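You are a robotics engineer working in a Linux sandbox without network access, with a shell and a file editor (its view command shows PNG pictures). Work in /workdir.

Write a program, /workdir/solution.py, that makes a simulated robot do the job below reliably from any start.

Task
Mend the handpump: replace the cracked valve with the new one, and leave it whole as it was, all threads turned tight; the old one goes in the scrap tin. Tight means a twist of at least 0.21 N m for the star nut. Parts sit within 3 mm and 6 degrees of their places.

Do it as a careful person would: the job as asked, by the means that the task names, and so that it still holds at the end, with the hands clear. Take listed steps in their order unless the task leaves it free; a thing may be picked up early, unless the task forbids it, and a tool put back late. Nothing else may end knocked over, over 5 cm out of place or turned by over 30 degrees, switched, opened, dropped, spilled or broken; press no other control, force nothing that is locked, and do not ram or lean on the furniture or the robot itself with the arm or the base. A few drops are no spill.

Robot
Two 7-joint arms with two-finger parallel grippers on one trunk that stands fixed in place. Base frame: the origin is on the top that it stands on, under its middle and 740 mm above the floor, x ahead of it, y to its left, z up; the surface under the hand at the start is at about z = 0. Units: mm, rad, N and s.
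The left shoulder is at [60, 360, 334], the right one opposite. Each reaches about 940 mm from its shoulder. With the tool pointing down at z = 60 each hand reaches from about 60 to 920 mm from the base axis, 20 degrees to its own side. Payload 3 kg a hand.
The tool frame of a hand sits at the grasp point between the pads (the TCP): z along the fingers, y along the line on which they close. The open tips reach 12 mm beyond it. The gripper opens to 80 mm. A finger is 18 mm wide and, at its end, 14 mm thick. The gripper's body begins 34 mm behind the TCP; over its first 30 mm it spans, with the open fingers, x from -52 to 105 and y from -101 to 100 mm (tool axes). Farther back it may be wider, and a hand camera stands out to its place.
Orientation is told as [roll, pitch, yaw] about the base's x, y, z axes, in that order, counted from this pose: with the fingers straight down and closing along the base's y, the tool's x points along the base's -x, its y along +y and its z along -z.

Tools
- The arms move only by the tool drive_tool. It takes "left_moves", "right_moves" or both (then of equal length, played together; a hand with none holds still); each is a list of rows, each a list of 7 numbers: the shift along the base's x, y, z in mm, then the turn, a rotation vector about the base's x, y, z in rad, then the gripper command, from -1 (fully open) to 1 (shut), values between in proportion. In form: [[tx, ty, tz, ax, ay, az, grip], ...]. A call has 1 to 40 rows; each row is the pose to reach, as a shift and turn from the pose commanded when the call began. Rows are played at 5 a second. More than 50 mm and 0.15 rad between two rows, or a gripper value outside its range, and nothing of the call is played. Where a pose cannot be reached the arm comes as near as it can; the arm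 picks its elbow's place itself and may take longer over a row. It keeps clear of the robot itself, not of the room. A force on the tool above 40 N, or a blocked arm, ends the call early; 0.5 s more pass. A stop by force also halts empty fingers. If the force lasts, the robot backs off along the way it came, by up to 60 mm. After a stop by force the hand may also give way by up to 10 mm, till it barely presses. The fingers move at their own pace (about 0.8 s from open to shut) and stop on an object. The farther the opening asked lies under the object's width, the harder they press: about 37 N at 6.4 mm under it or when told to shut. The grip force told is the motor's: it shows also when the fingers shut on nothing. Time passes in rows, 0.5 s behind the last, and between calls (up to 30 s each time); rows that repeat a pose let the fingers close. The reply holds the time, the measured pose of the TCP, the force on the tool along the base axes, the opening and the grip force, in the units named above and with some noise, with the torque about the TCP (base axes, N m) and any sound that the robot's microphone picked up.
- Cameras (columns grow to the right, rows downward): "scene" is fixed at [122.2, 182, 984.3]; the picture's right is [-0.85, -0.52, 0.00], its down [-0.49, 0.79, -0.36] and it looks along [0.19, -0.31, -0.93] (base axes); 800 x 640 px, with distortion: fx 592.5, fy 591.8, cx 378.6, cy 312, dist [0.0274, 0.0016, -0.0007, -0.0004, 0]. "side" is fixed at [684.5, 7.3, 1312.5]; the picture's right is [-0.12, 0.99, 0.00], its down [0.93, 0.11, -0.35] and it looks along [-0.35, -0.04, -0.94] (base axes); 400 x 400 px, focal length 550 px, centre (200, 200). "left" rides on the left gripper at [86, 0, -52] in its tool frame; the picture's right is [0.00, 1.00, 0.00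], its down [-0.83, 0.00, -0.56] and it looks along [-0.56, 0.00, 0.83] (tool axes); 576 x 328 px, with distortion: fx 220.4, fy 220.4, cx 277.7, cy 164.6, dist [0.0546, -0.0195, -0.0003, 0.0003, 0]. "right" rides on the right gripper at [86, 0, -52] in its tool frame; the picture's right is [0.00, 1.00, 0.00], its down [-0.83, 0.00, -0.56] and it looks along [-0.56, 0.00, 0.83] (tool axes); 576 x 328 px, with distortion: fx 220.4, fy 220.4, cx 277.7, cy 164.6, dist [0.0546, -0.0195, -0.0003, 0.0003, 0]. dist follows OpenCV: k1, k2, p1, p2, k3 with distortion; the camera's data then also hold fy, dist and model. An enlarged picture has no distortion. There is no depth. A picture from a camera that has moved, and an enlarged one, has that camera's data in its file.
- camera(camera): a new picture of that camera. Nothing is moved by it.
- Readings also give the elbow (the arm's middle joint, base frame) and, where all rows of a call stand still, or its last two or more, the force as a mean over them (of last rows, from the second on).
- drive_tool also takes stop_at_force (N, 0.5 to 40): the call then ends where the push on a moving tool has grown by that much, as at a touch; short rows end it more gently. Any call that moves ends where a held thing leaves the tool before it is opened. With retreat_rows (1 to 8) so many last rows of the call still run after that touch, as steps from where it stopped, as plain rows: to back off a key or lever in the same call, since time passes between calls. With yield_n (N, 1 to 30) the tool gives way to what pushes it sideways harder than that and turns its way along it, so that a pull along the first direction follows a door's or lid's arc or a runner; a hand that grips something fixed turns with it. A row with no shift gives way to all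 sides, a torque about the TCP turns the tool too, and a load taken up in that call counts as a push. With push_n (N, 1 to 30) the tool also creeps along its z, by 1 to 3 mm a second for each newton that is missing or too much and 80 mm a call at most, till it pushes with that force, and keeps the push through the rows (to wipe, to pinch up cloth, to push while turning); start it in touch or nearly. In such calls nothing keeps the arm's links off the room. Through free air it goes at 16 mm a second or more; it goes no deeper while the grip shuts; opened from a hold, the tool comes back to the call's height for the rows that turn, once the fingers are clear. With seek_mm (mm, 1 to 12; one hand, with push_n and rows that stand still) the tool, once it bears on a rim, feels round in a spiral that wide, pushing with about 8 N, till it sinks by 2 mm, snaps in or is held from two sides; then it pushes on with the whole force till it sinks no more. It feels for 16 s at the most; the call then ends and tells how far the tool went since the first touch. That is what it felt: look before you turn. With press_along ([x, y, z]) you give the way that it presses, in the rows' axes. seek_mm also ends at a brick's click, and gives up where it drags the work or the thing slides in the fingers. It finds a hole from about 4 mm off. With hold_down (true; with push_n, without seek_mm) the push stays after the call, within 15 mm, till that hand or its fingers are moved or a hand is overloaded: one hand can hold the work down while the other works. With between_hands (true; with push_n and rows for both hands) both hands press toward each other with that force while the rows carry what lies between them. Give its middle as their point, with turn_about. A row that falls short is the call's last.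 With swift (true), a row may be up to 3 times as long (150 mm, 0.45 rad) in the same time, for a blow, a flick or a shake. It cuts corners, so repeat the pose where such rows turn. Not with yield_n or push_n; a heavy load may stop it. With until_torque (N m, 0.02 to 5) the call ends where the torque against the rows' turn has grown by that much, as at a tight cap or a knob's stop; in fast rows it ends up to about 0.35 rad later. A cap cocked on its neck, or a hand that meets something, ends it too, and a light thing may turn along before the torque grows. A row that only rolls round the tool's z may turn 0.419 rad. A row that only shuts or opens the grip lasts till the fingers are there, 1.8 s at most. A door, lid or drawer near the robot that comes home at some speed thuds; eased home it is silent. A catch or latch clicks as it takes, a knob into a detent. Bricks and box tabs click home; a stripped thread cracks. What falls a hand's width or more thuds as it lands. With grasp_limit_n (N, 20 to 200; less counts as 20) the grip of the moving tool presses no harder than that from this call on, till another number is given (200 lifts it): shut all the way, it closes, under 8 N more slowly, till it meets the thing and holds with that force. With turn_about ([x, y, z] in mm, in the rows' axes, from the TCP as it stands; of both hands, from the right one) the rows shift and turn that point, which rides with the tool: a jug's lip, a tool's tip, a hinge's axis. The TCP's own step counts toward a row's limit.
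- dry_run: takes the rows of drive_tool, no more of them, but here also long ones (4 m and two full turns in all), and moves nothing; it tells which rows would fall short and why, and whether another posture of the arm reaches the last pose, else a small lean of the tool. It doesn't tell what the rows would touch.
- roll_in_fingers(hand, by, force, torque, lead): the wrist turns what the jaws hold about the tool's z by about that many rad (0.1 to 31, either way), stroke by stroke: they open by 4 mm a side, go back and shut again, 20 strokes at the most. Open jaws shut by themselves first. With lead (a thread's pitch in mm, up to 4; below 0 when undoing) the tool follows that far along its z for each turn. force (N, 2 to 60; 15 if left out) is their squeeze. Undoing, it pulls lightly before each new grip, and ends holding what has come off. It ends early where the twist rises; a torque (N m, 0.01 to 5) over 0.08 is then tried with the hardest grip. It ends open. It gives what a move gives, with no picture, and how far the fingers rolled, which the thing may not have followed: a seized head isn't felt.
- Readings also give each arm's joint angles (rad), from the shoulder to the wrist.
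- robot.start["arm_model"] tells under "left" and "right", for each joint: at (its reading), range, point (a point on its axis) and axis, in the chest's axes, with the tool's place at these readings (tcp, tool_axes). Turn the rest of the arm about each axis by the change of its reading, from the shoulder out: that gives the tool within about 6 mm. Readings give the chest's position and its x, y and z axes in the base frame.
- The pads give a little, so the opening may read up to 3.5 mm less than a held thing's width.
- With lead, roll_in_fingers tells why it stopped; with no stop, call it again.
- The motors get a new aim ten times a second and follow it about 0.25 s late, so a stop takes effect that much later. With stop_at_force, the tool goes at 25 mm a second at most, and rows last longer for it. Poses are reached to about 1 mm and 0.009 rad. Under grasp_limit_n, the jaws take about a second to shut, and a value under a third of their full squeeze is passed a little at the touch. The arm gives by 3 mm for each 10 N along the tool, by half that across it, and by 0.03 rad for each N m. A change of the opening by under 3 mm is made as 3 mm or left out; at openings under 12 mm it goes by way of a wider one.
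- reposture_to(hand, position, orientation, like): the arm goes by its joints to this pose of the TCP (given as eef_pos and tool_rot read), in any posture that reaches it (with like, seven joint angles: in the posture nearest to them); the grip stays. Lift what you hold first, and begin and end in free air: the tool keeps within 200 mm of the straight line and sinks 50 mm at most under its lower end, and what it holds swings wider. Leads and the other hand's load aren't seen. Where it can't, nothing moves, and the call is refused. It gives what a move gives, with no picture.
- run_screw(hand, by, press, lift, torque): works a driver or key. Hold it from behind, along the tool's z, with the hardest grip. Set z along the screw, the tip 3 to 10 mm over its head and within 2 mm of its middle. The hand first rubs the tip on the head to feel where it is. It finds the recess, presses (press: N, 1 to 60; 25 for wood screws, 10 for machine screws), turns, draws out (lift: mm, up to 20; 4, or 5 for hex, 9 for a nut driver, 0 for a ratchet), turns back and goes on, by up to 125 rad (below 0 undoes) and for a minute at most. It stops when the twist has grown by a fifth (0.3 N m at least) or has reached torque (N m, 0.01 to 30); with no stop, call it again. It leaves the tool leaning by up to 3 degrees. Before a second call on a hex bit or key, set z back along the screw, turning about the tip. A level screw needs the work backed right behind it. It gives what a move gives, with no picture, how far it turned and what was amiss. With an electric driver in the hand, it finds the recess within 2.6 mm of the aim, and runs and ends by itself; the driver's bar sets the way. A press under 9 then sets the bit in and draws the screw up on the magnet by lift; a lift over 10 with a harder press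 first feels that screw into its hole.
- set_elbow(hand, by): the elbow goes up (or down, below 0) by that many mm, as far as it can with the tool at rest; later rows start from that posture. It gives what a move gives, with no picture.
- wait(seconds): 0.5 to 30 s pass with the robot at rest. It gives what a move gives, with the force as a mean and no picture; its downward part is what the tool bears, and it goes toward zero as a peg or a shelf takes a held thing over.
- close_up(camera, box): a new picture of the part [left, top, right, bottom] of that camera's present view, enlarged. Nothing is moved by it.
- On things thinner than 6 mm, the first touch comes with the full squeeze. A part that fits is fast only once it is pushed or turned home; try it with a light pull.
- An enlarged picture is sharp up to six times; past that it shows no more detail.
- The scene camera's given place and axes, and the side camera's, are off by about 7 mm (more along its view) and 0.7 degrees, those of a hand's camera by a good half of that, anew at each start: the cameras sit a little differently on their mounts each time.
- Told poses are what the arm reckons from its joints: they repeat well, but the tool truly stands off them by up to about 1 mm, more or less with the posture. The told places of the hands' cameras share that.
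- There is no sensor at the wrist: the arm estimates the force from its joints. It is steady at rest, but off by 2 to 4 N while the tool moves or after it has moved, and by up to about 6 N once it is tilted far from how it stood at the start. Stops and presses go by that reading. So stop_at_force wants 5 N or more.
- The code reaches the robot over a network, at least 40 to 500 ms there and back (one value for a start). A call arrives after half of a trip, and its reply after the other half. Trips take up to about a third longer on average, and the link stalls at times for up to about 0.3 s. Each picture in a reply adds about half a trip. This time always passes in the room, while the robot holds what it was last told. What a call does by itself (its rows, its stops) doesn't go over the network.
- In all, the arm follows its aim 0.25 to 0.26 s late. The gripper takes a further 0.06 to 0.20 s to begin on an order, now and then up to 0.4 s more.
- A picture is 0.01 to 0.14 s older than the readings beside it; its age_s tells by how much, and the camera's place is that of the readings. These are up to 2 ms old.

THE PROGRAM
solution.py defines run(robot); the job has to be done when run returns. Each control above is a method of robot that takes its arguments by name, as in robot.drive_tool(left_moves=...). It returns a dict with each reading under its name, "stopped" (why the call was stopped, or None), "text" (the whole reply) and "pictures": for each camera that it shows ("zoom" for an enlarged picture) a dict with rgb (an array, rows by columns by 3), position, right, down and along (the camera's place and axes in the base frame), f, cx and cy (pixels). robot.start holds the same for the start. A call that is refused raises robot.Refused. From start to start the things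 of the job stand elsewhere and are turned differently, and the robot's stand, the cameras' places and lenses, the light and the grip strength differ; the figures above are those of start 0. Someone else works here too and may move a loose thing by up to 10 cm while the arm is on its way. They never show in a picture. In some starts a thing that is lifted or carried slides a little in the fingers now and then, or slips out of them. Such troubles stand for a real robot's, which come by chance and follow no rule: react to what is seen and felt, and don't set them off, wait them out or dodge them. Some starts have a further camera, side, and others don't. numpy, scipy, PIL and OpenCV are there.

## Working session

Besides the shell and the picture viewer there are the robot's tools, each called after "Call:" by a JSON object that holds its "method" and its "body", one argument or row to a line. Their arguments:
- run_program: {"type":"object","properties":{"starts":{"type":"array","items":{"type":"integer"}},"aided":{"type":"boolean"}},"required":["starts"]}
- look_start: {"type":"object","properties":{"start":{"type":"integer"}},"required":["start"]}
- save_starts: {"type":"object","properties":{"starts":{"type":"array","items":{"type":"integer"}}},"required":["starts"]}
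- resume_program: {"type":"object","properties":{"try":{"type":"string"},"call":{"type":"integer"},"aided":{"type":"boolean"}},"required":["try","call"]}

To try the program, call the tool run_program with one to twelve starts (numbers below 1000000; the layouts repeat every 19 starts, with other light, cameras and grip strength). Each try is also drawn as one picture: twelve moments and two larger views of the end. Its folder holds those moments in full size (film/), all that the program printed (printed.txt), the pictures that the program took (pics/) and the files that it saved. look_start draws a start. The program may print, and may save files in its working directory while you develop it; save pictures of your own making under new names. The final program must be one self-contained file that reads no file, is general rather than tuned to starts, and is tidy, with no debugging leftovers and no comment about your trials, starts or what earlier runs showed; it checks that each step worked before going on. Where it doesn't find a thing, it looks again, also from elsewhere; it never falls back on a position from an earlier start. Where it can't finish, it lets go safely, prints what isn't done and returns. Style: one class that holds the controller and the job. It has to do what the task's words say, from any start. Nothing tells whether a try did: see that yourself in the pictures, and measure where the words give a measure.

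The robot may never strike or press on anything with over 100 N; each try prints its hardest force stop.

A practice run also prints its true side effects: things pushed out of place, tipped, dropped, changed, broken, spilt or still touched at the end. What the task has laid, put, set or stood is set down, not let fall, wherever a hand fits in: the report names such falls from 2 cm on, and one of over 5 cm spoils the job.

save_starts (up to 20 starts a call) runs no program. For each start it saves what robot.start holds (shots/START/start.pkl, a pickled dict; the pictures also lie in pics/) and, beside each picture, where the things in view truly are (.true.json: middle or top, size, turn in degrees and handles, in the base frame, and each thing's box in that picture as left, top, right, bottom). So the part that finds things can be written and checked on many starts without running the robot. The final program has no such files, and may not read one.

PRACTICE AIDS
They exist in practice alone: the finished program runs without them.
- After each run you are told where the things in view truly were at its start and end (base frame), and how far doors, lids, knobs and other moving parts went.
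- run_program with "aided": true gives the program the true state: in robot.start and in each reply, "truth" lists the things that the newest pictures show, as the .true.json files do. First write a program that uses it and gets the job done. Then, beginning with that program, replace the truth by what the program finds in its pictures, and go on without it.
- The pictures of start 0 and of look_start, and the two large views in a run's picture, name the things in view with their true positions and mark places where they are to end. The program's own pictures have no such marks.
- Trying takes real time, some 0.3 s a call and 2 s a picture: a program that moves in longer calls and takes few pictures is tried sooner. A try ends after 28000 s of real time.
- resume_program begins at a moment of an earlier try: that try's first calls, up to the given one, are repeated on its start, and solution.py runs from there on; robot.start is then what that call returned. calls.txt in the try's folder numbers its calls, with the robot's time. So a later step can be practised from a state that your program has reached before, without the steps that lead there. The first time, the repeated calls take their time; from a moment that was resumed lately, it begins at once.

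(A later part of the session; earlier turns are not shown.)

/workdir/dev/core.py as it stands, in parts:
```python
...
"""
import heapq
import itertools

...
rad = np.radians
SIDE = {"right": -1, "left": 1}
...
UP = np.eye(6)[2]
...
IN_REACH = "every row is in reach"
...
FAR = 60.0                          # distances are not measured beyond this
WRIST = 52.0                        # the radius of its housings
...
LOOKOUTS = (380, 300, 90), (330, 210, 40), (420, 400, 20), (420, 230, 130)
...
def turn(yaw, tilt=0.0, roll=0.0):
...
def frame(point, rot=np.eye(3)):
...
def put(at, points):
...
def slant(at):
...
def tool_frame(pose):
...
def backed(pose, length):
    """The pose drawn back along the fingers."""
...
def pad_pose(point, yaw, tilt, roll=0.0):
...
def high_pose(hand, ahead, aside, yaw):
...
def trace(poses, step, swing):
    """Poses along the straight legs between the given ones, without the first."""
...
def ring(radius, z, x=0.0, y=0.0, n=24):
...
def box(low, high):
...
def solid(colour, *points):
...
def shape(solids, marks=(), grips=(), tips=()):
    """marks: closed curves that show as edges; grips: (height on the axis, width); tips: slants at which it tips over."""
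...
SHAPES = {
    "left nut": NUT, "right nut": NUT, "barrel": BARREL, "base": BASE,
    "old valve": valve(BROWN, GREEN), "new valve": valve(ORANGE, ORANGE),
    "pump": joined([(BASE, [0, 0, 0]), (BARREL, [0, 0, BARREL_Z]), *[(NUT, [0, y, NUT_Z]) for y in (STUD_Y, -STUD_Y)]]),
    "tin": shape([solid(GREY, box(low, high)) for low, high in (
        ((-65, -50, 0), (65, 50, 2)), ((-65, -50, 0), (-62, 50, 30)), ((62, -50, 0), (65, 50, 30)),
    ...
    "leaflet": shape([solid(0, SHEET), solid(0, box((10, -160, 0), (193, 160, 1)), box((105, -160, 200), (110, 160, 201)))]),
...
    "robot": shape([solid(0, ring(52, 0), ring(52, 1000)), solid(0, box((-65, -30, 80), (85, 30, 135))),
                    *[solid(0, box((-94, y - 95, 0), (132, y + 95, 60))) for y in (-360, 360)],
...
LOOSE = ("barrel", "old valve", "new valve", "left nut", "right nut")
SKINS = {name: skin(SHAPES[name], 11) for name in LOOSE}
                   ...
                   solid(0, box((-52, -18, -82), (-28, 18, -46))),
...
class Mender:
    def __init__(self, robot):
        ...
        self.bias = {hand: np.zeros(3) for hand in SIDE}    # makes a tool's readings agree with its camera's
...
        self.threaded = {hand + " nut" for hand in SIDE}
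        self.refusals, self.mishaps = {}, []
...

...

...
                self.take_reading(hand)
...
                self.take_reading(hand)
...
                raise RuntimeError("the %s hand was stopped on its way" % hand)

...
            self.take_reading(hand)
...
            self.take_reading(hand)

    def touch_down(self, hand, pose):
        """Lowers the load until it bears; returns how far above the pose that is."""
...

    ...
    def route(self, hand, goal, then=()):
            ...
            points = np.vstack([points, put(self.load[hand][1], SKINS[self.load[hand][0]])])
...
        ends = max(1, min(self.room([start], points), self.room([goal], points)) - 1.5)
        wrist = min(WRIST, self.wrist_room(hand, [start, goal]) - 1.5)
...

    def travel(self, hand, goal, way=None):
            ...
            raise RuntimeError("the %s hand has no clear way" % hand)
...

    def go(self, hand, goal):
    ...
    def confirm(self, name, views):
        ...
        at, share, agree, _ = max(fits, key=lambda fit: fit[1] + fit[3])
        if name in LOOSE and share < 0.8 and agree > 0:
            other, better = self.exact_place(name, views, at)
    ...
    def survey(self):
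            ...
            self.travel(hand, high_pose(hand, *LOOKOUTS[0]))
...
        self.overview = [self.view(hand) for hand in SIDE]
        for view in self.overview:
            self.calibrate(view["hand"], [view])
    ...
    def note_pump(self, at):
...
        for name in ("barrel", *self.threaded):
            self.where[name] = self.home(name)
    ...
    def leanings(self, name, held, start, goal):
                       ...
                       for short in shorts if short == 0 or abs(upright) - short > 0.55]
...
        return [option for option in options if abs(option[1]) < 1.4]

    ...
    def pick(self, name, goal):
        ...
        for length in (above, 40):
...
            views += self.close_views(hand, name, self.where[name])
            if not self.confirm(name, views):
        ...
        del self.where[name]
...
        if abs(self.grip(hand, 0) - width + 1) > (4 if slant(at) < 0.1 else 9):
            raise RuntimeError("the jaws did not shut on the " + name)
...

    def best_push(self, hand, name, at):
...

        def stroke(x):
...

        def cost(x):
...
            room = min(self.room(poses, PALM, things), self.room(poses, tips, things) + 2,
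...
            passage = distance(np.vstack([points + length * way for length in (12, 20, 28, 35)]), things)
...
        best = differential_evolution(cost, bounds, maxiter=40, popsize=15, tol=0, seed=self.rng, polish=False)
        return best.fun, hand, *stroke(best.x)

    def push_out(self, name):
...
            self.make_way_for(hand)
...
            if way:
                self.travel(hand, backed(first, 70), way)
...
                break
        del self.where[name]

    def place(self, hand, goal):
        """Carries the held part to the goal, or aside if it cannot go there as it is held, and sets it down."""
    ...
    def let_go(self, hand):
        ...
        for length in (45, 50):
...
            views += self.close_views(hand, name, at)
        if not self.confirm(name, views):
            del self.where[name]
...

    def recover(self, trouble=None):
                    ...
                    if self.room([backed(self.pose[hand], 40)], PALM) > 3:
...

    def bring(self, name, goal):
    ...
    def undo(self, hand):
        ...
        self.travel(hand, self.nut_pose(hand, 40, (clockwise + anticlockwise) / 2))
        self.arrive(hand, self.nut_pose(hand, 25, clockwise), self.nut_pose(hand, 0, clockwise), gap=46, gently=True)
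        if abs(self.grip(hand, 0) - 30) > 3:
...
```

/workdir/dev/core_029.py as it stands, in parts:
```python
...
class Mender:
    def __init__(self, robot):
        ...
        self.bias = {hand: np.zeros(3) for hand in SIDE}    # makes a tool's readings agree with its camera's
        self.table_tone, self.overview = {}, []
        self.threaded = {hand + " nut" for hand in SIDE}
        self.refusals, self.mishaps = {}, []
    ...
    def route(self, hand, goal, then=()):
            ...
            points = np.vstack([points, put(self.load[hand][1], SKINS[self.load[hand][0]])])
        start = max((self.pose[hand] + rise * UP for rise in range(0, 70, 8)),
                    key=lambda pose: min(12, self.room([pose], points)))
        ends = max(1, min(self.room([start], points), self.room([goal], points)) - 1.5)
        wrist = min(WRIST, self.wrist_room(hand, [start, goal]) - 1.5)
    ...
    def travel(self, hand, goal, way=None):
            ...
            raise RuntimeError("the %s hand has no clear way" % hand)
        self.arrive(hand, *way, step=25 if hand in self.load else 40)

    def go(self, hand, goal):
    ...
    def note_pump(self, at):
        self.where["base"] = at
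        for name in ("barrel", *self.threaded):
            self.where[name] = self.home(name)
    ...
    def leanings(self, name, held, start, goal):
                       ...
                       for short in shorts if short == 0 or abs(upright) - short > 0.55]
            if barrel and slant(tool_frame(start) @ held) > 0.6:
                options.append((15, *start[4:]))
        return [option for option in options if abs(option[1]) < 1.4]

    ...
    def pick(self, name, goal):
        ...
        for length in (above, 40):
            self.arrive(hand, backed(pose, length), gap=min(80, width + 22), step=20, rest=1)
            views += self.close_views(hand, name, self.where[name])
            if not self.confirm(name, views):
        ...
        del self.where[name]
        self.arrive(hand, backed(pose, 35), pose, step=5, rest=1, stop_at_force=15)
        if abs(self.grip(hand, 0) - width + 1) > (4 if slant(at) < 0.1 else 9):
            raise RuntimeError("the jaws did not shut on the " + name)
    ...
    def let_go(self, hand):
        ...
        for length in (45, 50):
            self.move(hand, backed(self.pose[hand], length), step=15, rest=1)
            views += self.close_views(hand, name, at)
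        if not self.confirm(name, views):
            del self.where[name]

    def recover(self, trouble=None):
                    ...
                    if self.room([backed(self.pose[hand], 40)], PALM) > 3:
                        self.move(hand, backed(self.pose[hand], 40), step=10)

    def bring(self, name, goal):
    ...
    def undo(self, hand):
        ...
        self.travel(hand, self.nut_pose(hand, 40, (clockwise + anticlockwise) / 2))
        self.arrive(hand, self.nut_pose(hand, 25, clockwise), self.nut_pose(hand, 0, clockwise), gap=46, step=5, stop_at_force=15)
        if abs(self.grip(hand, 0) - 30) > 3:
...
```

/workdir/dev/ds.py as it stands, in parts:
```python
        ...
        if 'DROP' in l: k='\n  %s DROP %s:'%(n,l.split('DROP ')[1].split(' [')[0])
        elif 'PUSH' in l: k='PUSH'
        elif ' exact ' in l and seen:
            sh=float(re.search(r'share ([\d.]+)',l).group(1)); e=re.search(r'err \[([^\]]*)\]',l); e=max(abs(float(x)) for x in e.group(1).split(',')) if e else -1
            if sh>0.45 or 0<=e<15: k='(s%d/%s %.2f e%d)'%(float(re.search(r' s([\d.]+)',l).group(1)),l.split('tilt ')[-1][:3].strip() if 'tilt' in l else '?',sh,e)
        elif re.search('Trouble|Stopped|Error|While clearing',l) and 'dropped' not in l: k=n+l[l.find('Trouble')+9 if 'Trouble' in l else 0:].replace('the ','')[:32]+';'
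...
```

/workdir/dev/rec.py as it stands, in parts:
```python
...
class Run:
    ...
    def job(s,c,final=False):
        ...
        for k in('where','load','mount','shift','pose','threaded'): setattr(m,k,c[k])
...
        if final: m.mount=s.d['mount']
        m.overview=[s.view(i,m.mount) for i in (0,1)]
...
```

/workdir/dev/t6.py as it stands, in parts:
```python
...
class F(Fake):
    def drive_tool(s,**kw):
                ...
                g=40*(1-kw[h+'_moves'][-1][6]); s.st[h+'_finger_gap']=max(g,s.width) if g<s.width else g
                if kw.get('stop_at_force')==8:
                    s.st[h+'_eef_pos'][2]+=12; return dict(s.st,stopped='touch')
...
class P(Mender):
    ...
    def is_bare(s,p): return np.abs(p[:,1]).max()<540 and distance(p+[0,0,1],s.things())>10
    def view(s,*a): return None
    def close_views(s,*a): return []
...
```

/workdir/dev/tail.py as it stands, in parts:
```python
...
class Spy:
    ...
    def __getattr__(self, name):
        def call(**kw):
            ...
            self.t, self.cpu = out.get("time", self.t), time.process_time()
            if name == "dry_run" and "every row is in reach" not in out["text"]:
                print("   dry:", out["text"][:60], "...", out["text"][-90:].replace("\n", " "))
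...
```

```bash
cd /workdir/dev && grep -c "" core.py && grep -n "def arrive" -A12 core.py && grep -n "def best_push" core.py && cp core.py core_029.py && python3 - <<'P'
s=open('core.py').read()
def rep(a,b,n=1):
    global s
    assert s.count(a)==n,(a,s.count(a))
    s=s.replace(a,b)
# wall and the far corners
rep('''    "robot": shape([solid(0, ring(52, 0)''','''    "bench": shape([solid(0, box((405, -900, 0), (500, 900, 1000))),     # the wall, and what stands in its corners
                    *[solid(0, box((240, y - 90, 0), (405, y + 90, 90))) for y in (-580, 580)]]),
    "robot": shape([solid(0, ring(52, 0)''')
rep('''        self.where["base"] = at
''','''        self.where["base"] = self.where["bench"] = at
''')
rep('''FAR = 60.0 ''','''GENTLY = {"step": 5, "stop_at_force": 15}
FAR = 60.0 ''')
# guarded moves
a=s.index('    def arrive(self'); b=s.index('    def touch_down(self')
s=s[:a]+'''    def arrive(self, hand, *poses, gap=None, gently=False):
        """Moves through the poses, gently where room is scarce. Backs up and raises unless it gets to the last one."""
        path = trace([self.pose[hand], *poses], 25 if hand in self.load else 40, 0.135)
        points, passed = np.vstack([PALM, finger_points(self.gap(hand))]), [self.pose[hand]]
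        legs = list(zip([self.pose[hand], *path], path))
        for scarce, part in itertools.groupby(legs, lambda leg: gently or self.room(np.linspace(*leg, 3)[1:], points) < 12):
            part = [end for _, end in part]
            passed += part
            done = self.move(hand, *part, gap=gap, rest=int(scarce), **(GENTLY if scarce else {"step": 41}))
            if done and np.linalg.norm(self.tool(hand)[:3, 3] - part[-1][:3]) > 1.5:
                self.take_reading(hand)
                done = self.move(hand, part[-1], **GENTLY)
            if not done or np.linalg.norm(self.tool(hand)[:3, 3] - part[-1][:3]) > 5:
                self.take_reading(hand)
                self.mishaps.append((hand, poses[-1]))
                trail = trace(passed, 5, 0.05)
                here = np.linalg.norm((trail - self.pose[hand]) * [1, 1, 1, 100, 100, 100], axis=1).argmin()
                self.move(hand, *trail[here::-1][:10], **GENTLY)
                raise RuntimeError("the %s hand was stopped on its way" % hand)

    def unwind(self, hand):
        """Gives a free arm its usual posture again once its wrist has flipped or a joint is near its end."""
        joints = np.array(self.now[hand + "_joint angles"])
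        if self.usual and (joints[5] < 0.15 or np.abs(joints[[0, 2, 4]]).max() > 2.5):
            self.move(hand, self.pose[hand] + UP * max(0, 345 - self.pose[hand][2]), **GENTLY)
            self.take_reading(hand)
            self.now = self.robot.reposture_to(hand=hand, **self.usual[hand])
            self.pose[hand] = high_pose(hand, *LOOKOUTS[0])
            self.take_reading(hand)

'''+s[b:]
rep('''        self.table_tone, self.overview = {}, []
''','''        self.table_tone, self.overview, self.usual = {}, [], {}
''')
rep('''        self.overview = [self.view(hand) for hand in SIDE]
''','''        self.usual = {hand: {key: list(self.now[hand + reading]) for key, reading in (
            ("position", "_eef_pos"), ("orientation", "_tool_rot"), ("like", "_joint angles"))} for hand in SIDE}
        self.overview = [self.view(hand) for hand in SIDE]
''')
rep('''        self.arrive(hand, *way, step=25 if hand in self.load else 40)
''','''        self.arrive(hand, *way)
''')
rep('''        start = max((self.pose[hand] + rise * UP for rise in range(0, 70, 8)),
                    key=lambda pose: min(12, self.room([pose], points)))
''','''        least = min(4, self.room([self.pose[hand]], points)) - 1.5
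        starts = itertools.takewhile(lambda pose: self.room([pose], points) > least, self.pose[hand] + np.outer(range(0, 70, 8), UP))
        start = max(starts, key=lambda pose: min(12, self.room([pose], points)))
''')
rep('''            self.arrive(hand, backed(pose, length), gap=min(80, width + 22), step=20, rest=1)
''','''            self.arrive(hand, backed(pose, length), gap=min(80, width + 22))
''')
rep('''        self.arrive(hand, backed(pose, 35), pose, step=5, rest=1, stop_at_force=15)
''','''        self.arrive(hand, backed(pose, 35), pose, gently=True)
''')
rep('''gap=46, step=5, stop_at_force=15)''','''gap=46, gently=True)''')
rep('''            self.move(hand, backed(self.pose[hand], length), step=15, rest=1)
            views += self.close_views(hand, name, at)
        if not self.confirm(name, views):
            del self.where[name]
''','''            self.move(hand, backed(self.pose[hand], length), rest=1, **GENTLY)
            views += self.close_views(hand, name, at)
        if not self.confirm(name, views):
            del self.where[name]
        self.unwind(hand)
''')
rep('''                        self.move(hand, backed(self.pose[hand], 40), step=10)
''','''                        self.move(hand, backed(self.pose[hand], 40), **GENTLY)
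                self.unwind(hand)
''')
rep('''            if barrel and slant(tool_frame(start) @ held) > 0.6:
                options.append((15, *start[4:]))
''','''            if slant(tool_frame(start) @ held) > 0.6:
                options.append((15 if barrel else 50, *start[4:]))
''')
# pushes
a=s.index('    def best_push(self'); b=s.index('    def place(self')
s=s[:a]+'''    def best_push(self, hand, name, at):
        """(cost, hand, opening, first pose, last pose) of the roomiest push of a part toward the open, with one finger."""
        points, things = put(at, SKINS[name][::2]), self.things(name)
        centre, top = middle(SHAPES[name], at) * [1, 1, 0], points[:, 2].max()

        def stroke(x):
            way, side, height, finger, *angles = x
            local = (points[points[:, 2] > height - 6] - centre) @ turn(way)
            point = centre + turn(way) @ [local[:, 0].min() - 17, side * local[:, 1].max(), height]
            first = pad_pose(point + finger * turn(*angles)[:, 1], *angles)
            return max(4, 2 * abs(finger) - 14), first, first + [*55 * turn(way)[:, 0], 0, 0, 0]

        def cost(x):
            (gap, first, last), way = stroke(x), turn(x[0])[:, 0]
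            poses, tips = [*np.linspace(last, first, 4), *(backed(first, length) for length in (20, 45, 70))], finger_points(gap)
            room = min(self.room(poses, PALM, things), self.room(poses, tips, things) + 2,
                       self.room(poses[3:5], tips, [(SHAPES[name], at)]) + 3, self.wrist_room(hand, [first, last]) - WRIST + 6)
            passage = distance(np.vstack([points + length * way for length in (12, 20, 28, 35)]), things)
            return (20 * max(0, 4 - room, -3 * passage) + max(0, 10 - room) + 5 * abs(x[1])
                    + min(50, self.strain(hand, first)) - self.elbow_room(name, frame(70 * way) @ at) / 3)
        bounds = [(-4, 4), (-0.7, 0.7), (7, max(8, top - 4)), (-47, 47), sorted(SIDE[hand] * rad([140, -230])), (-0.9, 0.7), (-0.35, 0.35)]
        best = differential_evolution(cost, bounds, maxiter=40, popsize=15, tol=0, seed=self.rng, polish=False)
        return best.fun, hand, *stroke(best.x)

    def push_out(self, name):
        """Pushes a part away from what hems it in, and comes out the way it went in."""
        for cost, hand, gap, first, last in sorted(self.best_push(hand, name, self.where[name]) for hand in SIDE):
            self.make_way_for(hand)
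            way = cost < 70 and self.route(hand, backed(first, 70), [first, last])
            if way:
                self.travel(hand, backed(first, 70), way)
                self.grip(hand, gap)
                self.arrive(hand, first, gently=True)
                self.move(hand, last, **GENTLY)
                self.arrive(hand, first, backed(first, 70), gently=True)
                break
        del self.where[name]

'''+s[b:]
open('core.py','w').write(s)
s=open('rec.py').read()
s=s.replace("        if final: m.mount","        if 'base' in m.where: m.where['bench']=m.where['base']\n        if final: m.mount")
open('rec.py','w').write(s)
P
cat > t25.py <<'P'
from rec import *
import time,sys
for run in sys.argv[1:]:
    run,k=run.split(':'); r=Run(run); c=[c for c in r.of('exact') if 'nut' in c['name'] and c['out'][1]>0.7 and len(c['views'])>1 and c['call']<=int(k)][-1]; name=c['name']; m,views=r.job(c); at=m.where[name]=c['out'][0]
    print(run,(at[:3,3]-m.where['base'][:3,3]).round(),round(np.degrees(slant(at))),'leaflet',(m.where['leaflet'][:2,3]-m.where['base'][:2,3]).round())
    for h in ('right','left'):
        t=time.time(); c,h,g,a,b=m.best_push(h,name,at); print('  ',round(c,1),h,round(g),(a[:3]-at[:3,3]*[1,1,0]).round(),np.degrees(a[3:]).round(),(b-a)[:2].round(),round(m.room([a,b],PALM,m.things(name)),1),round(time.time()-t),flush=True)
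P
export OMP_NUM_THREADS=1; (python3 t25.py 025_start2003:999 025_start2004:999 >/tmp/a.txt 2>&1 & python3 t25.py 029_start2019:573 029_start2007:999 > /tmp/b.txt 2>&1; wait); cat /tmp/a.txt /tmp/b.txt
```

```text
1478
609:    def arrive(self, hand, *poses, **options):
610-        """Moves through the poses; raises unless the hand gets to the last one."""
611-        for allowed in (1.5, 5):
612-            if not self.move(hand, *poses, **options):
613-                raise RuntimeError("the %s hand was stopped on its way" % hand)
614-            if np.linalg.norm(self.tool(hand)[:3, 3] - poses[-1][:3]) < allowed:
615-                return
616-            self.take_reading(hand)
617-            poses = poses[-1:]
618-        raise RuntimeError("the %s hand fell short" % hand)
619-
620-    def touch_down(self, hand, pose):
621-        """Lowers the load until it bears; returns how far above the pose that is."""
1150:    def best_push(self, hand, name, at):
025_start2003 [  8. -81.  15.] 179 leaflet [161.  53.]
   61.6 right 55 [ 1. -5. 14.] [81. 16. -0.] [ 53. -15.] 1.9 27
   56.8 left 69 [ -8. -13.  17.] [-86. -28.  -2.] [-55.  -0.] 3.4 28
025_start2004 [ 67. -93.  14.] 88 leaflet [124.  18.]
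   1.6 right 32 [ 8. 39. 32.] [ 1. -9.  4.] [-15. -53.] 11.8 29
   1.7 left 42 [ -3. -10.  28.] [-22.  -8.   5.] [-14. -53.] 10.6 27
029_start2019 [136.  -0.  16.] 179 leaflet [ 159. -106.]
   16.3 right 76 [-15. -74.  25.] [-18. -10. -10.] [ 2. 55.] 4.8 26
   17.0 left 70 [-20. -71.  18.] [-22. -12.  -3.] [ 3. 55.] 4.8 27
029_start2007 [68. 48. 21.] 159 leaflet [118. -98.]
   122.9 right 77 [-29.  71.  18.] [ 15. -12.  -7.] [ 23. -50.] -0.2 32
   20.2 left 78 [-24.  73.  22.] [-166.   10.    3.] [ 28. -47.] 7.5 29
```

```bash
cd /workdir/dev && python3 - <<'P'
s=open('core.py').read()
def rep(a,b,n=1):
    global s
    assert s.count(a)==n,(a,s.count(a))
    s=s.replace(a,b)
rep("rest=int(scarce), ","rest=1, ")
rep('''            poses, tips = [*np.linspace(last, first, 4), *(backed(first, length) for length in (20, 45, 70))], finger_points(gap)
''','''            poses = [*np.linspace(last, first, 4), *(backed(pose, length) for pose in (first, last) for length in (20, 45, 70))]
            tips = finger_points(gap)
''')
rep('''                self.move(hand, last, **GENTLY)
                self.arrive(hand, first, backed(first, 70), gently=True)
''','''                end = last if self.move(hand, last, **GENTLY) else first
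                self.arrive(hand, end, backed(end, 70), gently=True)
''')
rep('"""Pushes a part away from what hems it in, and comes out the way it went in."""','"""Pushes a part away from what hems it in."""')
rep('''            self.now = self.robot.reposture_to(hand=hand, **self.usual[hand])
            self.pose[hand] = high_pose(hand, *LOOKOUTS[0])
            self.take_reading(hand)
''','''            with contextlib.suppress(self.robot.Refused):
                self.now = self.robot.reposture_to(hand=hand, **self.usual[hand])
                self.pose[hand] = high_pose(hand, *LOOKOUTS[0])
                self.take_reading(hand)
''')
rep("import heapq\n","import contextlib\nimport heapq\n")
rep('''if name in LOOSE and share < 0.8 and agree > 0:''','''if name in LOOSE and share < (0.55 if name == "barrel" else 0.8) and agree > 0:''')
open('core.py','w').write(s)
s=open('tail.py').read()
if 'reposture' not in s:
    s=s.replace('''            if name == "dry_run" and''','''            if name == "reposture_to":
                print("   #%d REPOSTURE" % self.n, kw["hand"], out["stopped"], out[kw["hand"] + "_eef_pos"])
            if name == "dry_run" and''')
    s=s.replace('''    def touch_down(self''','''    def unwind(self, hand):
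        j = np.array(self.now[hand + "_joint angles"])
        if j[5] < 0.15 or np.abs(j[[0, 2, 4]]).max() > 2.5:
            self.say("unwind", hand, j.round(1), self.pose[hand][:3].round())
        return super().unwind(hand)

    def touch_down(self''')
    open('tail.py','w').write(s)
s=open('t6.py').read()
if 'unwind' not in s:
    s=s.replace("    def view(s,*a): return None","    def unwind(s,h): pass\n    def view(s,*a): return None").replace("if kw.get('stop_at_force')==8","if kw.get('stop_at_force')==8")
    open('t6.py','w').write(s)
s=open('ds.py').read()
if 'REPOST' not in s:
    s=s.replace("        elif 'PUSH' in l: k='PUSH'","        elif 'PUSH' in l: k='PUSH'\n        elif 'REPOSTURE' in l: k='REPOST'").replace("if sh>0.45 or 0<=e<15","if sh>0.68")
    open('ds.py','w').write(s)
P
export OMP_NUM_THREADS=1; (python3 t6.py 0 1 2 3 4 5 6 7 8 9 > /tmp/a.txt 2>&1 &  python3 t6.py 10 11 12 13 14 15 16 17 18 > /tmp/b.txt 2>&1; wait); cat /tmp/a.txt /tmp/b.txt | grep -E "Trouble|Stopped|Error|NO GRASP" | head -5; cat /tmp/a.txt /tmp/b.txt | grep -o "cpu.*" | tr '\n' ';'
```

```text
cpu 10 robot 493;cpu 10 robot 500;cpu 12 robot 499;cpu 8 robot 495;cpu 9 robot 493;cpu 7 robot 495;cpu 7 robot 499;cpu 8 robot 490;cpu 10 robot 487;cpu 7 robot 495;cpu 17 robot 506;cpu 9 robot 488;cpu 7 robot 491;cpu 9 robot 491;cpu 9 robot 493;cpu 8 robot 491;cpu 10 robot 496;cpu 8 robot 490;cpu 9 robot 499;
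```

```bash
cd /workdir; ls; ls dev; wc -l dev/core.py; cat dev/mk.sh; sed -n 1,330p dev/core.py
```

```text
__pycache__
dev
pics
runs
shots
solution.py
start0
summ.py
c1.py
c2.py
c3.py
cal.py
core.py
core_019.py
core_021.py
core_023.py
core_025.py
core_029.py
data.py
dims.json
dl.py
ds.py
e1.py
e2.py
e3.py
e4.py
e5.py
e6.py
fake.py
geo.py
lg.sh
lib.py
meas.py
mk.sh
mont.py
mounts.pkl
pr.sh
rec.pkl
rec.py
recm.py
s_base.py
s_drop.py
s_probe.py
s_reach.py
s_small.py
s_survey.py
show.py
sm.py
t1.py
t10.py
t11.py
t12.py
t13.py
t14.py
t15.py
t16.py
t17.py
t18.py
t19.py
t2.py
t20.py
t21.py
t22.py
t23.py
t24.py
t25.py
t26.py
t27.py
t28.py
t3.py
t4.py
t5.py
t6.py
t7.py
t8.py
t9.py
tail.py
v1.py
v2.py
v3.py
1509 dev/core.py
#!/bin/bash
# mk.sh [script.py]: practice build
cd /workdir/dev && python - "$1" <<'P'
import sys
t=open('tail.py').read()
if sys.argv[1]: t=t.replace('#SCRIPT',open(sys.argv[1]).read())
open('/workdir/solution.py','w').write(open('core.py').read()+t)
P
python -m py_compile /workdir/solution.py && echo built
"""Mends the handpump: nuts and barrel off, valves swapped, barrel and nuts back on.

Each thing is a set of convex solids. The hand cameras find it by its colours and then by its
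edges, and the same solids keep the hands clear of it. A thing's place is a 4 x 4 frame with its
origin in the middle of its foot. A hand's pose is [x, y, z, yaw, tilt, roll]: yaw and roll give the
line on which the jaws close, and a positive tilt about it leans the wrist toward the hand's camera.
"""
import contextlib
import heapq
import itertools

import cv2
import numpy as np
from scipy.optimize import differential_evolution
from scipy.spatial import ConvexHull
from scipy.spatial.transform import Rotation

rad = np.radians
SIDE = {"right": -1, "left": 1}
DOWN = np.diag([-1.0, 1.0, -1.0])
UP = np.eye(6)[2]
PAD = np.array([0.0, 0.0, 5.5])     # the point of the pads that is put on a part's axis
CAMERA = np.array([[0, -0.8269, -0.5624, 86.4], [1, 0, 0, 0], [0, -0.5624, 0.8269, -52], [0, 0, 0, 1]])  # in the tool
IN_REACH = "every row is in reach"
GENTLY = {"step": 5, "stop_at_force": 15}
FAR = 60.0                          # distances are not measured beyond this
WRIST = 52.0                        # the radius of its housings
GREEN, RED, ORANGE, BROWN, GREY, BORE = range(1, 7)
WORKSPACE = (330, 0, 70), (400, 580, 90)    # its middle and half its size
LOOKOUTS = (380, 300, 90), (330, 210, 40), (420, 400, 20), (420, 230, 130)
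STANDBYS = (440, 500, 60), (480, 460, 30), (500, 400, 45)

STUD_Y = 72.0                       # the pump's measures, in the frame of its base
SEAT_Z, BARREL_Z, NUT_Z = 50.0, 54.0, 64.0
THREAD, PITCH = 7.7, 1.25           # a nut's travel from tight to free, and per turn
TIN_FLOOR = 4.0
NUT_TILT = rad(25)                  # keeps the hand off the barrel
STROKE = rad(45)
STROKES = int(THREAD / PITCH * 2 * np.pi / STROKE)
TIGHT = 0.21                        # N m
TWIST_ERROR = 0.19                  # N m, the most by which a reading is off


# ---------------------------------------------------------------- geometry

def turn(yaw, tilt=0.0, roll=0.0):
    (c, ct, cr), (s, st, sr) = np.cos([yaw, tilt, roll]), np.sin([yaw, tilt, roll])
    return np.array([[c, -s * cr, s * sr], [s, c * cr, -c * sr], [0, sr, cr]]) @ [[ct, 0, -st], [0, 1, 0], [st, 0, ct]]


def frame(point, rot=np.eye(3)):
    at = np.eye(4)
    at[:3, :3], at[:3, 3] = rot, point[:3]
    return at


def put(at, points):
    return np.asarray(points, float) @ at[:3, :3].T + at[:3, 3]


def nudge(at, step, pivot):
    """The frame shifted by step[:3] and turned about the pivot by step[3:]."""
    rot = cv2.Rodrigues(np.array(step[3:], float))[0]
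    return frame(pivot + step[:3] + rot @ (at[:3, 3] - pivot), rot @ at[:3, :3])


def spun(at, angle):
    return at @ frame(np.zeros(3), turn(angle))


def wrap(angle):
    return (angle + np.pi) % (2 * np.pi) - np.pi


def heading(at):
    return np.arctan2(at[1, 0], at[0, 0])


def slant(at):
    return np.arccos(np.clip(at[2, 2], -1, 1))


def tool_frame(pose):
    return frame(pose, turn(*pose[3:]) @ DOWN)


def backed(pose, length):
    """The pose drawn back along the fingers."""
    return pose + [*length * turn(*pose[3:])[:, 2], 0, 0, 0]


def pad_pose(point, yaw, tilt, roll=0.0):
    return backed(np.array([*point, yaw, tilt, roll]), PAD[2])


def wrist_points(hand, pose):
    """The middles of balls that hold the wrist and the forearm's end, wherever the arm puts its elbow."""
    axis, back = turn(*pose[3:])[:, 2], backed(pose, 207)[:3]
    forearms = np.array([turn(swing) @ ([60, 360 * SIDE[hand], 600] - back) for swing in (-0.5, 0, 0.5)])
    forearms, across = (ways / np.linalg.norm(ways, axis=1)[:, None] for ways in (forearms, np.cross(forearms, axis)))
    wrists = back + 88 * np.cross(axis, across)
    return np.vstack([wrists + side * across + length * forearms for side in (-75, 0, 75) for length in (0, 120)])


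def high_pose(hand, ahead, aside, yaw):
    return np.array([ahead, aside * SIDE[hand], 345, -SIDE[hand] * rad(yaw), 0, 0])


def trace(poses, step, swing):
    """Poses along the straight legs between the given ones, without the first."""
    path = []
    for a, b in zip(poses, poses[1:]):
        n = int(max(np.linalg.norm(b[:3] - a[:3]) / step, (np.hypot(*(b - a)[3:5]) + abs(b[5] - a[5])) / swing)) + 1
        path += [a + (b - a) * k / n for k in range(1, n + 1)]
    return path


def detours(start, goal):
    """Ways between two poses, short and low ones first: straight, over the top, or round by the table's middle."""
    top, ways = max(start[2], goal[2]), [[goal]]
    for z in [(start[2] + goal[2]) / 2 - 1, top] + [z for z in (90, 130, 180, 240, 300, 360) if z > top + 20]:
        a, b = start + UP * (z - start[2]), goal + UP * (z - goal[2])
        vias = [np.array([x, *via[1:]]) for x in (270, 360) for via in ((a + b) / 2, (a + 5 * b) / 6, a)]
        if z < top:
            ways += [[via, goal] for via in vias]
        else:
            ways += [[a + (b - a) * share, goal] for share in (0.2, 0.4, 0.6, 0.8)]
            ways += [[a, b, goal]] + [[a, via, b, goal] for via in vias]
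    return sorted(ways, key=lambda way: np.linalg.norm(np.diff([start, *way], axis=0)[:, :3] * [1, 1, 1.5], axis=1).sum())


def cheapest(options, extra):
    """Gives (cost, ...) options by rising cost, adding an extra cost that is worked out only when it matters."""
    waiting = []
    for rank, (cost, *rest) in enumerate(sorted(options, key=lambda option: option[0]) + [(np.inf,)]):
        while waiting and waiting[0][0] <= cost:
            total, _, option = heapq.heappop(waiting)
            yield total, *option
        if cost == np.inf:
            return
        cost += extra(*rest)
        if cost < np.inf:
            heapq.heappush(waiting, (cost, rank, rest))


# ---------------------------------------------------------------- shapes

def ring(radius, z, x=0.0, y=0.0, n=24):
    a = np.arange(n) * 2 * np.pi / n
    return np.stack([x + radius * np.cos(a), y + radius * np.sin(a), np.full(n, float(z))], 1)


def hoop(radius, x, z, lean):
    return ring(radius, 0, n=12) @ turn(0, -rad(lean)).T + [x, 0, z]


def lens(wide, tip, z):
    return np.vstack([ring(wide, z), ring(tip, z, y=STUD_Y), ring(tip, z, y=-STUD_Y)])


def box(low, high):
    return np.array(list(itertools.product(*zip(low, high))), float)


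def solid(colour, *points):
    points = np.vstack(points)
    hull = ConvexHull(points)
    return {"colour": colour, "points": points[hull.vertices], "low": points.min(0), "high": points.max(0),
            "planes": np.unique(hull.equations.round(4), axis=0)}


def depth_outside(piece, points):
    return (points @ piece["planes"][:, :3].T + piece["planes"][:, 3]).max(1)


def shape(solids, marks=(), grips=(), tips=()):
    """marks: closed curves that show as edges; grips: (height on the axis, width); tips: slants at which it tips over."""
    points = np.vstack([piece["points"] for piece in solids])
    return {"solids": solids, "marks": list(marks), "grips": grips, "tips": tips, "points": points,
            "middle": (points.min(0) + points.max(0)) / 2, "size": np.ptp(points, axis=0).max() / 2}


def skin(model, step):
    """Points on the surface, about a step apart."""
    found = []
    for piece in model["solids"]:
        grid = np.array(list(itertools.product(*[np.linspace(a, b, int((b - a) / step) + 2)
                                                 for a, b in zip(piece["low"], piece["high"])])))
        found += [piece["points"], grid[np.abs(depth_outside(piece, grid) + step / 2) < step / 2 + 0.1]]
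    found = np.vstack(found)
    return found[np.unique((found / 5).round(), axis=0, return_index=True)[1]]


def joined(members):
    return shape([solid(p["colour"], p["points"] + shift) for model, shift in members for p in model["solids"]],
                 [mark + shift for model, shift in members for mark in model["marks"]])


def valve(disc, knob):
    return shape([solid(disc, ring(32, 0, n=36), ring(32, 3.2, n=36)),
                  solid(knob, ring(9.9, 3.2), ring(10.5, 19.5), ring(9.7, 21))],
                 [ring(9.7, 21)], [(14.5, 22), (17.5, 22), (1.6, 64)], (1.25, 2.8))


def fingers(gap):
    half = gap / 2
    pad = np.array([[9, half + y, z] for y, z in ((-0.3, -5.6), (9.3, -5.6), (9.3, 9.4), (-0.3, 9.4))])
    tip = box((-9, half - 0.3, -5.6), (9, half + 14.2, 9.4))
    stem = np.vstack([box((-10, half + 7, -7), (10, half + 17, -6.5)), box((-12, half + 8, -45), (12, half + 32, -26))])
    return shape([solid(0, p * [1, s, 1]) for p in (tip, stem) for s in (1, -1)], [pad, pad * [1, -1, 1]])


NUT = shape([solid(RED, ring(15.4, 3.8), ring(15.4, 14.7), ring(14.6, 16)), solid(RED, ring(8.5, 0), ring(8.5, 4.5))],
            [ring(14.6, 16), ring(4.3, 16), ring(4.3, 0)], [(12, 31), (3.5, 31)], (0.9, 1.87))
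BARREL = shape([solid(GREEN, lens(42.8, 16.7, 0), lens(43.4, 17.3, 1.6), lens(43.4, 17.3, 7), lens(42, 16, 10)),
                solid(GREEN, ring(28, 5, n=36), ring(28.3, 135, n=36)),
                solid(GREEN, hoop(10.8, -20, 92, 90), hoop(10.8, -57, 92, 90)),
                solid(GREEN, hoop(10.8, -57, 92, 90), hoop(10.8, -67, 86.7, 45), hoop(10.8, -75.3, 66, 0)),
                solid(GREEN, box((20, -9, 101), (45, 9, 135))),
                solid(BORE, ring(28.3, 135, n=36), ring(28.3, 135.1, n=36)), solid(BORE, ring(22.5, 0), ring(22.5, 0.1))],
               [ring(22.5, 135, n=36), ring(4.2, 10, y=STUD_Y), ring(4.2, 10, y=-STUD_Y)],
               [(106, 57), (121, 57), (127, 57), (68, 57), (54, 57), (38, 57)], (0.6,))
BARREL_RESTS = {0: [0], 28: range(0, 360, 60), 60: [-21, 21], 88: [-159, 159], 112: [-117, -58, 58, 117], 180: [0]}  # tilt: spins
BASE = shape([solid(GREEN, box((-74.5, -58.8, 0), (54.5, 58.8, 6.6))), solid(GREEN, ring(30, 3), ring(30, 42)),
              solid(GREEN, lens(43.2, 17, 40.6), lens(43.2, 17, 49.2)),
              solid(ORANGE, hoop(10.8, 25, 24, 90), hoop(10.8, 74, 24, 90)),
              *[solid(0, ring(4, 49, y=y, n=8), ring(3.5, 77, y=y, n=8)) for y in (STUD_Y, -STUD_Y)]],
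             [ring(37.1, 52.6, n=36)])
SHEET = box((0, -210, 0), (3, 210, 297)) @ turn(0, -rad(27)).T + [0, 0, 1.4]
SHAPES = {
    "left nut": NUT, "right nut": NUT, "barrel": BARREL, "base": BASE,
    "old valve": valve(BROWN, GREEN), "new valve": valve(ORANGE, ORANGE),
    "pump": joined([(BASE, [0, 0, 0]), (BARREL, [0, 0, BARREL_Z]), *[(NUT, [0, y, NUT_Z]) for y in (STUD_Y, -STUD_Y)]]),
    "tin": shape([solid(GREY, box(low, high)) for low, high in (
        ((-65, -50, 0), (65, 50, 2)), ((-65, -50, 0), (-62, 50, 30)), ((62, -50, 0), (65, 50, 30)),
        ((-65, -50, 0), (65, -47, 30)), ((-65, 47, 0), (65, 50, 30)))]),
    "leaflet": shape([solid(0, SHEET), solid(0, box((10, -160, 0), (193, 160, 1)), box((105, -160, 200), (110, 160, 201)))]),
    "bench": shape([solid(0, box((405, -900, 0), (500, 900, 1000))),     # the wall, and what stands in its corners
                    *[solid(0, box((240, y - 90, 0), (405, y + 90, 90))) for y in (-580, 580)]]),
    "robot": shape([solid(0, ring(52, 0), ring(52, 1000)), solid(0, box((-65, -30, 80), (85, 30, 135))),
                    *[solid(0, box((-94, y - 95, 0), (132, y + 95, 60))) for y in (-360, 360)],
                    *[solid(0, ring(72, 0, 60, y), ring(72, 420, 60, y)) for y in (-360, 360)]])}
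LOOKS = dict(SHAPES, leaflet=shape([solid(GREY, SHEET)]),
             tin=shape([solid(GREY, [[0, 0, 0]], *[ring(8, 30, x, y) for x in (-56.5, 56.5) for y in (-41.5, 41.5)])]))
LOOSE = ("barrel", "old valve", "new valve", "left nut", "right nut")
SKINS = {name: skin(SHAPES[name], 11) for name in LOOSE}
PALM = skin(shape([solid(0, box((-21, -102, -60), (21, 102, -34)), box((-32, -102, -100), (32, 102, -70))),
                   solid(0, box((-52, -18, -82), (-28, 18, -46))),
                   solid(0, box((72, -14, -86), (92, 14, -51)), box((92, -14, -86), (107, 14, -66))),
                   solid(0, box((-48, -128, -155), (15, -45, -108))),
                   solid(0, ring(46, -106), ring(54, -260))]), 17)
FINGER = np.vstack([box((-9, 0, z), (9, 14, z + 6)) for z in (-6, 6)] + [box((-10, 9, -34), (10, 28, -20)), [[0, 0, 12]]])


def finger_points(gap):
    one = FINGER + [0, gap / 2, 0]
    return np.vstack([one, one * [1, -1, 1]])


def jaw_sweep(width):
    """Points that fill the room through which the fingers come in and shut on a part of that width."""
    one = np.array(list(itertools.product((-9, 0, 9), width / 2 + np.linspace(3, 25, 4), np.linspace(-34, 12, 7))))
    return np.vstack([one, one * [1, -1, 1]])


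def distance(points, things):
    """The least distance from the points to the (shape, frame) pairs."""
    least = FAR
    for model, at in things:
        local = (points - at[:3, 3]) @ at[:3, :3]
        low, high = local.min(0) - least, local.max(0) + least
        for piece in model["solids"]:
            if (piece["low"] < high).all() and (piece["high"] > low).all():
                margin = max(least, 0)
                near = local[((local > piece["low"] - margin) & (local < piece["high"] + margin)).all(1)]
                least = min(least, depth_outside(piece, near).min(initial=FAR))
    return least


def middle(model, at):
    return put(at, model["middle"])


def lowest(model, at):
    return (model["points"] @ at[2, :3]).min() + at[2, 3]


def clear_gap(name, width):
    """The opening that lets go of a part."""
    return min(80, width + (23 if name == "barrel" else 12))


def upright_tilt(held):
    """The hand's tilt at which the held part is upright."""
    return np.arctan2(-held[0, 2], -held[2, 2])


def holding_pose(model, held, point, *angles):
    """The hand's pose that sets the held part down on the point."""
    at = tool_frame([0, 0, 0, *angles]) @ held
    foot = at[:2, 3] if slant(at) < 0.4 else middle(model, at)[:2]
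    return np.array([*(point - np.array([*foot, lowest(model, at)])), *angles])


def gripped(pose, at, height):
    """A part's frame in the tool once the jaws have centred and squared it."""
    held = np.linalg.inv(tool_frame(pose)) @ at
    point, axis = put(held, [0, 0, height]), held[:3, 2]
    return nudge(held, np.array([0, -point[1], 0, *np.cross(axis, axis * [1, 0, 1])]), point)


def jaw_lines(at):
    """(yaw, roll) of lines across a part's axis, among them its own y axis and the level one."""
    spins = np.arange(24) * np.pi / 12
    if slant(at) > 0:
        spins = np.append(spins + np.arctan2(-at[2, 1], at[2, 0]) % (np.pi / 12), [0, np.pi])
    lines = np.outer(np.sin(spins), at[:3, 0]) + np.outer(np.cos(spins), at[:3, 1])
    return [(np.arctan2(-x, y) + turns, np.arcsin(z)) for x, y, z in lines if abs(z) < 0.72
            for turns in (-2 * np.pi, 0, 2 * np.pi)]


# ---------------------------------------------------------------- pictures

def read_picture(picture):
    """A picture without its distortion, as Lab colours and as tone (log R/G, log B/G, log G)."""
    f, centre, rgb = picture["f"], np.array([picture["cx"], picture["cy"]]), picture["rgb"]
    if np.any(picture.get("dist", 0)):
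        given, plain = (np.array([[f, 0, centre[0]], [0, fy, centre[1]], [0, 0, 1]]) for fy in (picture["fy"], f))
        maps = cv2.initUndistortRectifyMap(given, np.array(picture["dist"], float), None, plain, rgb.shape[1::-1], cv2.CV_32FC1)
        rgb = cv2.remap(rgb, *maps, cv2.INTER_LINEAR, borderMode=cv2.BORDER_REPLICATE)
```

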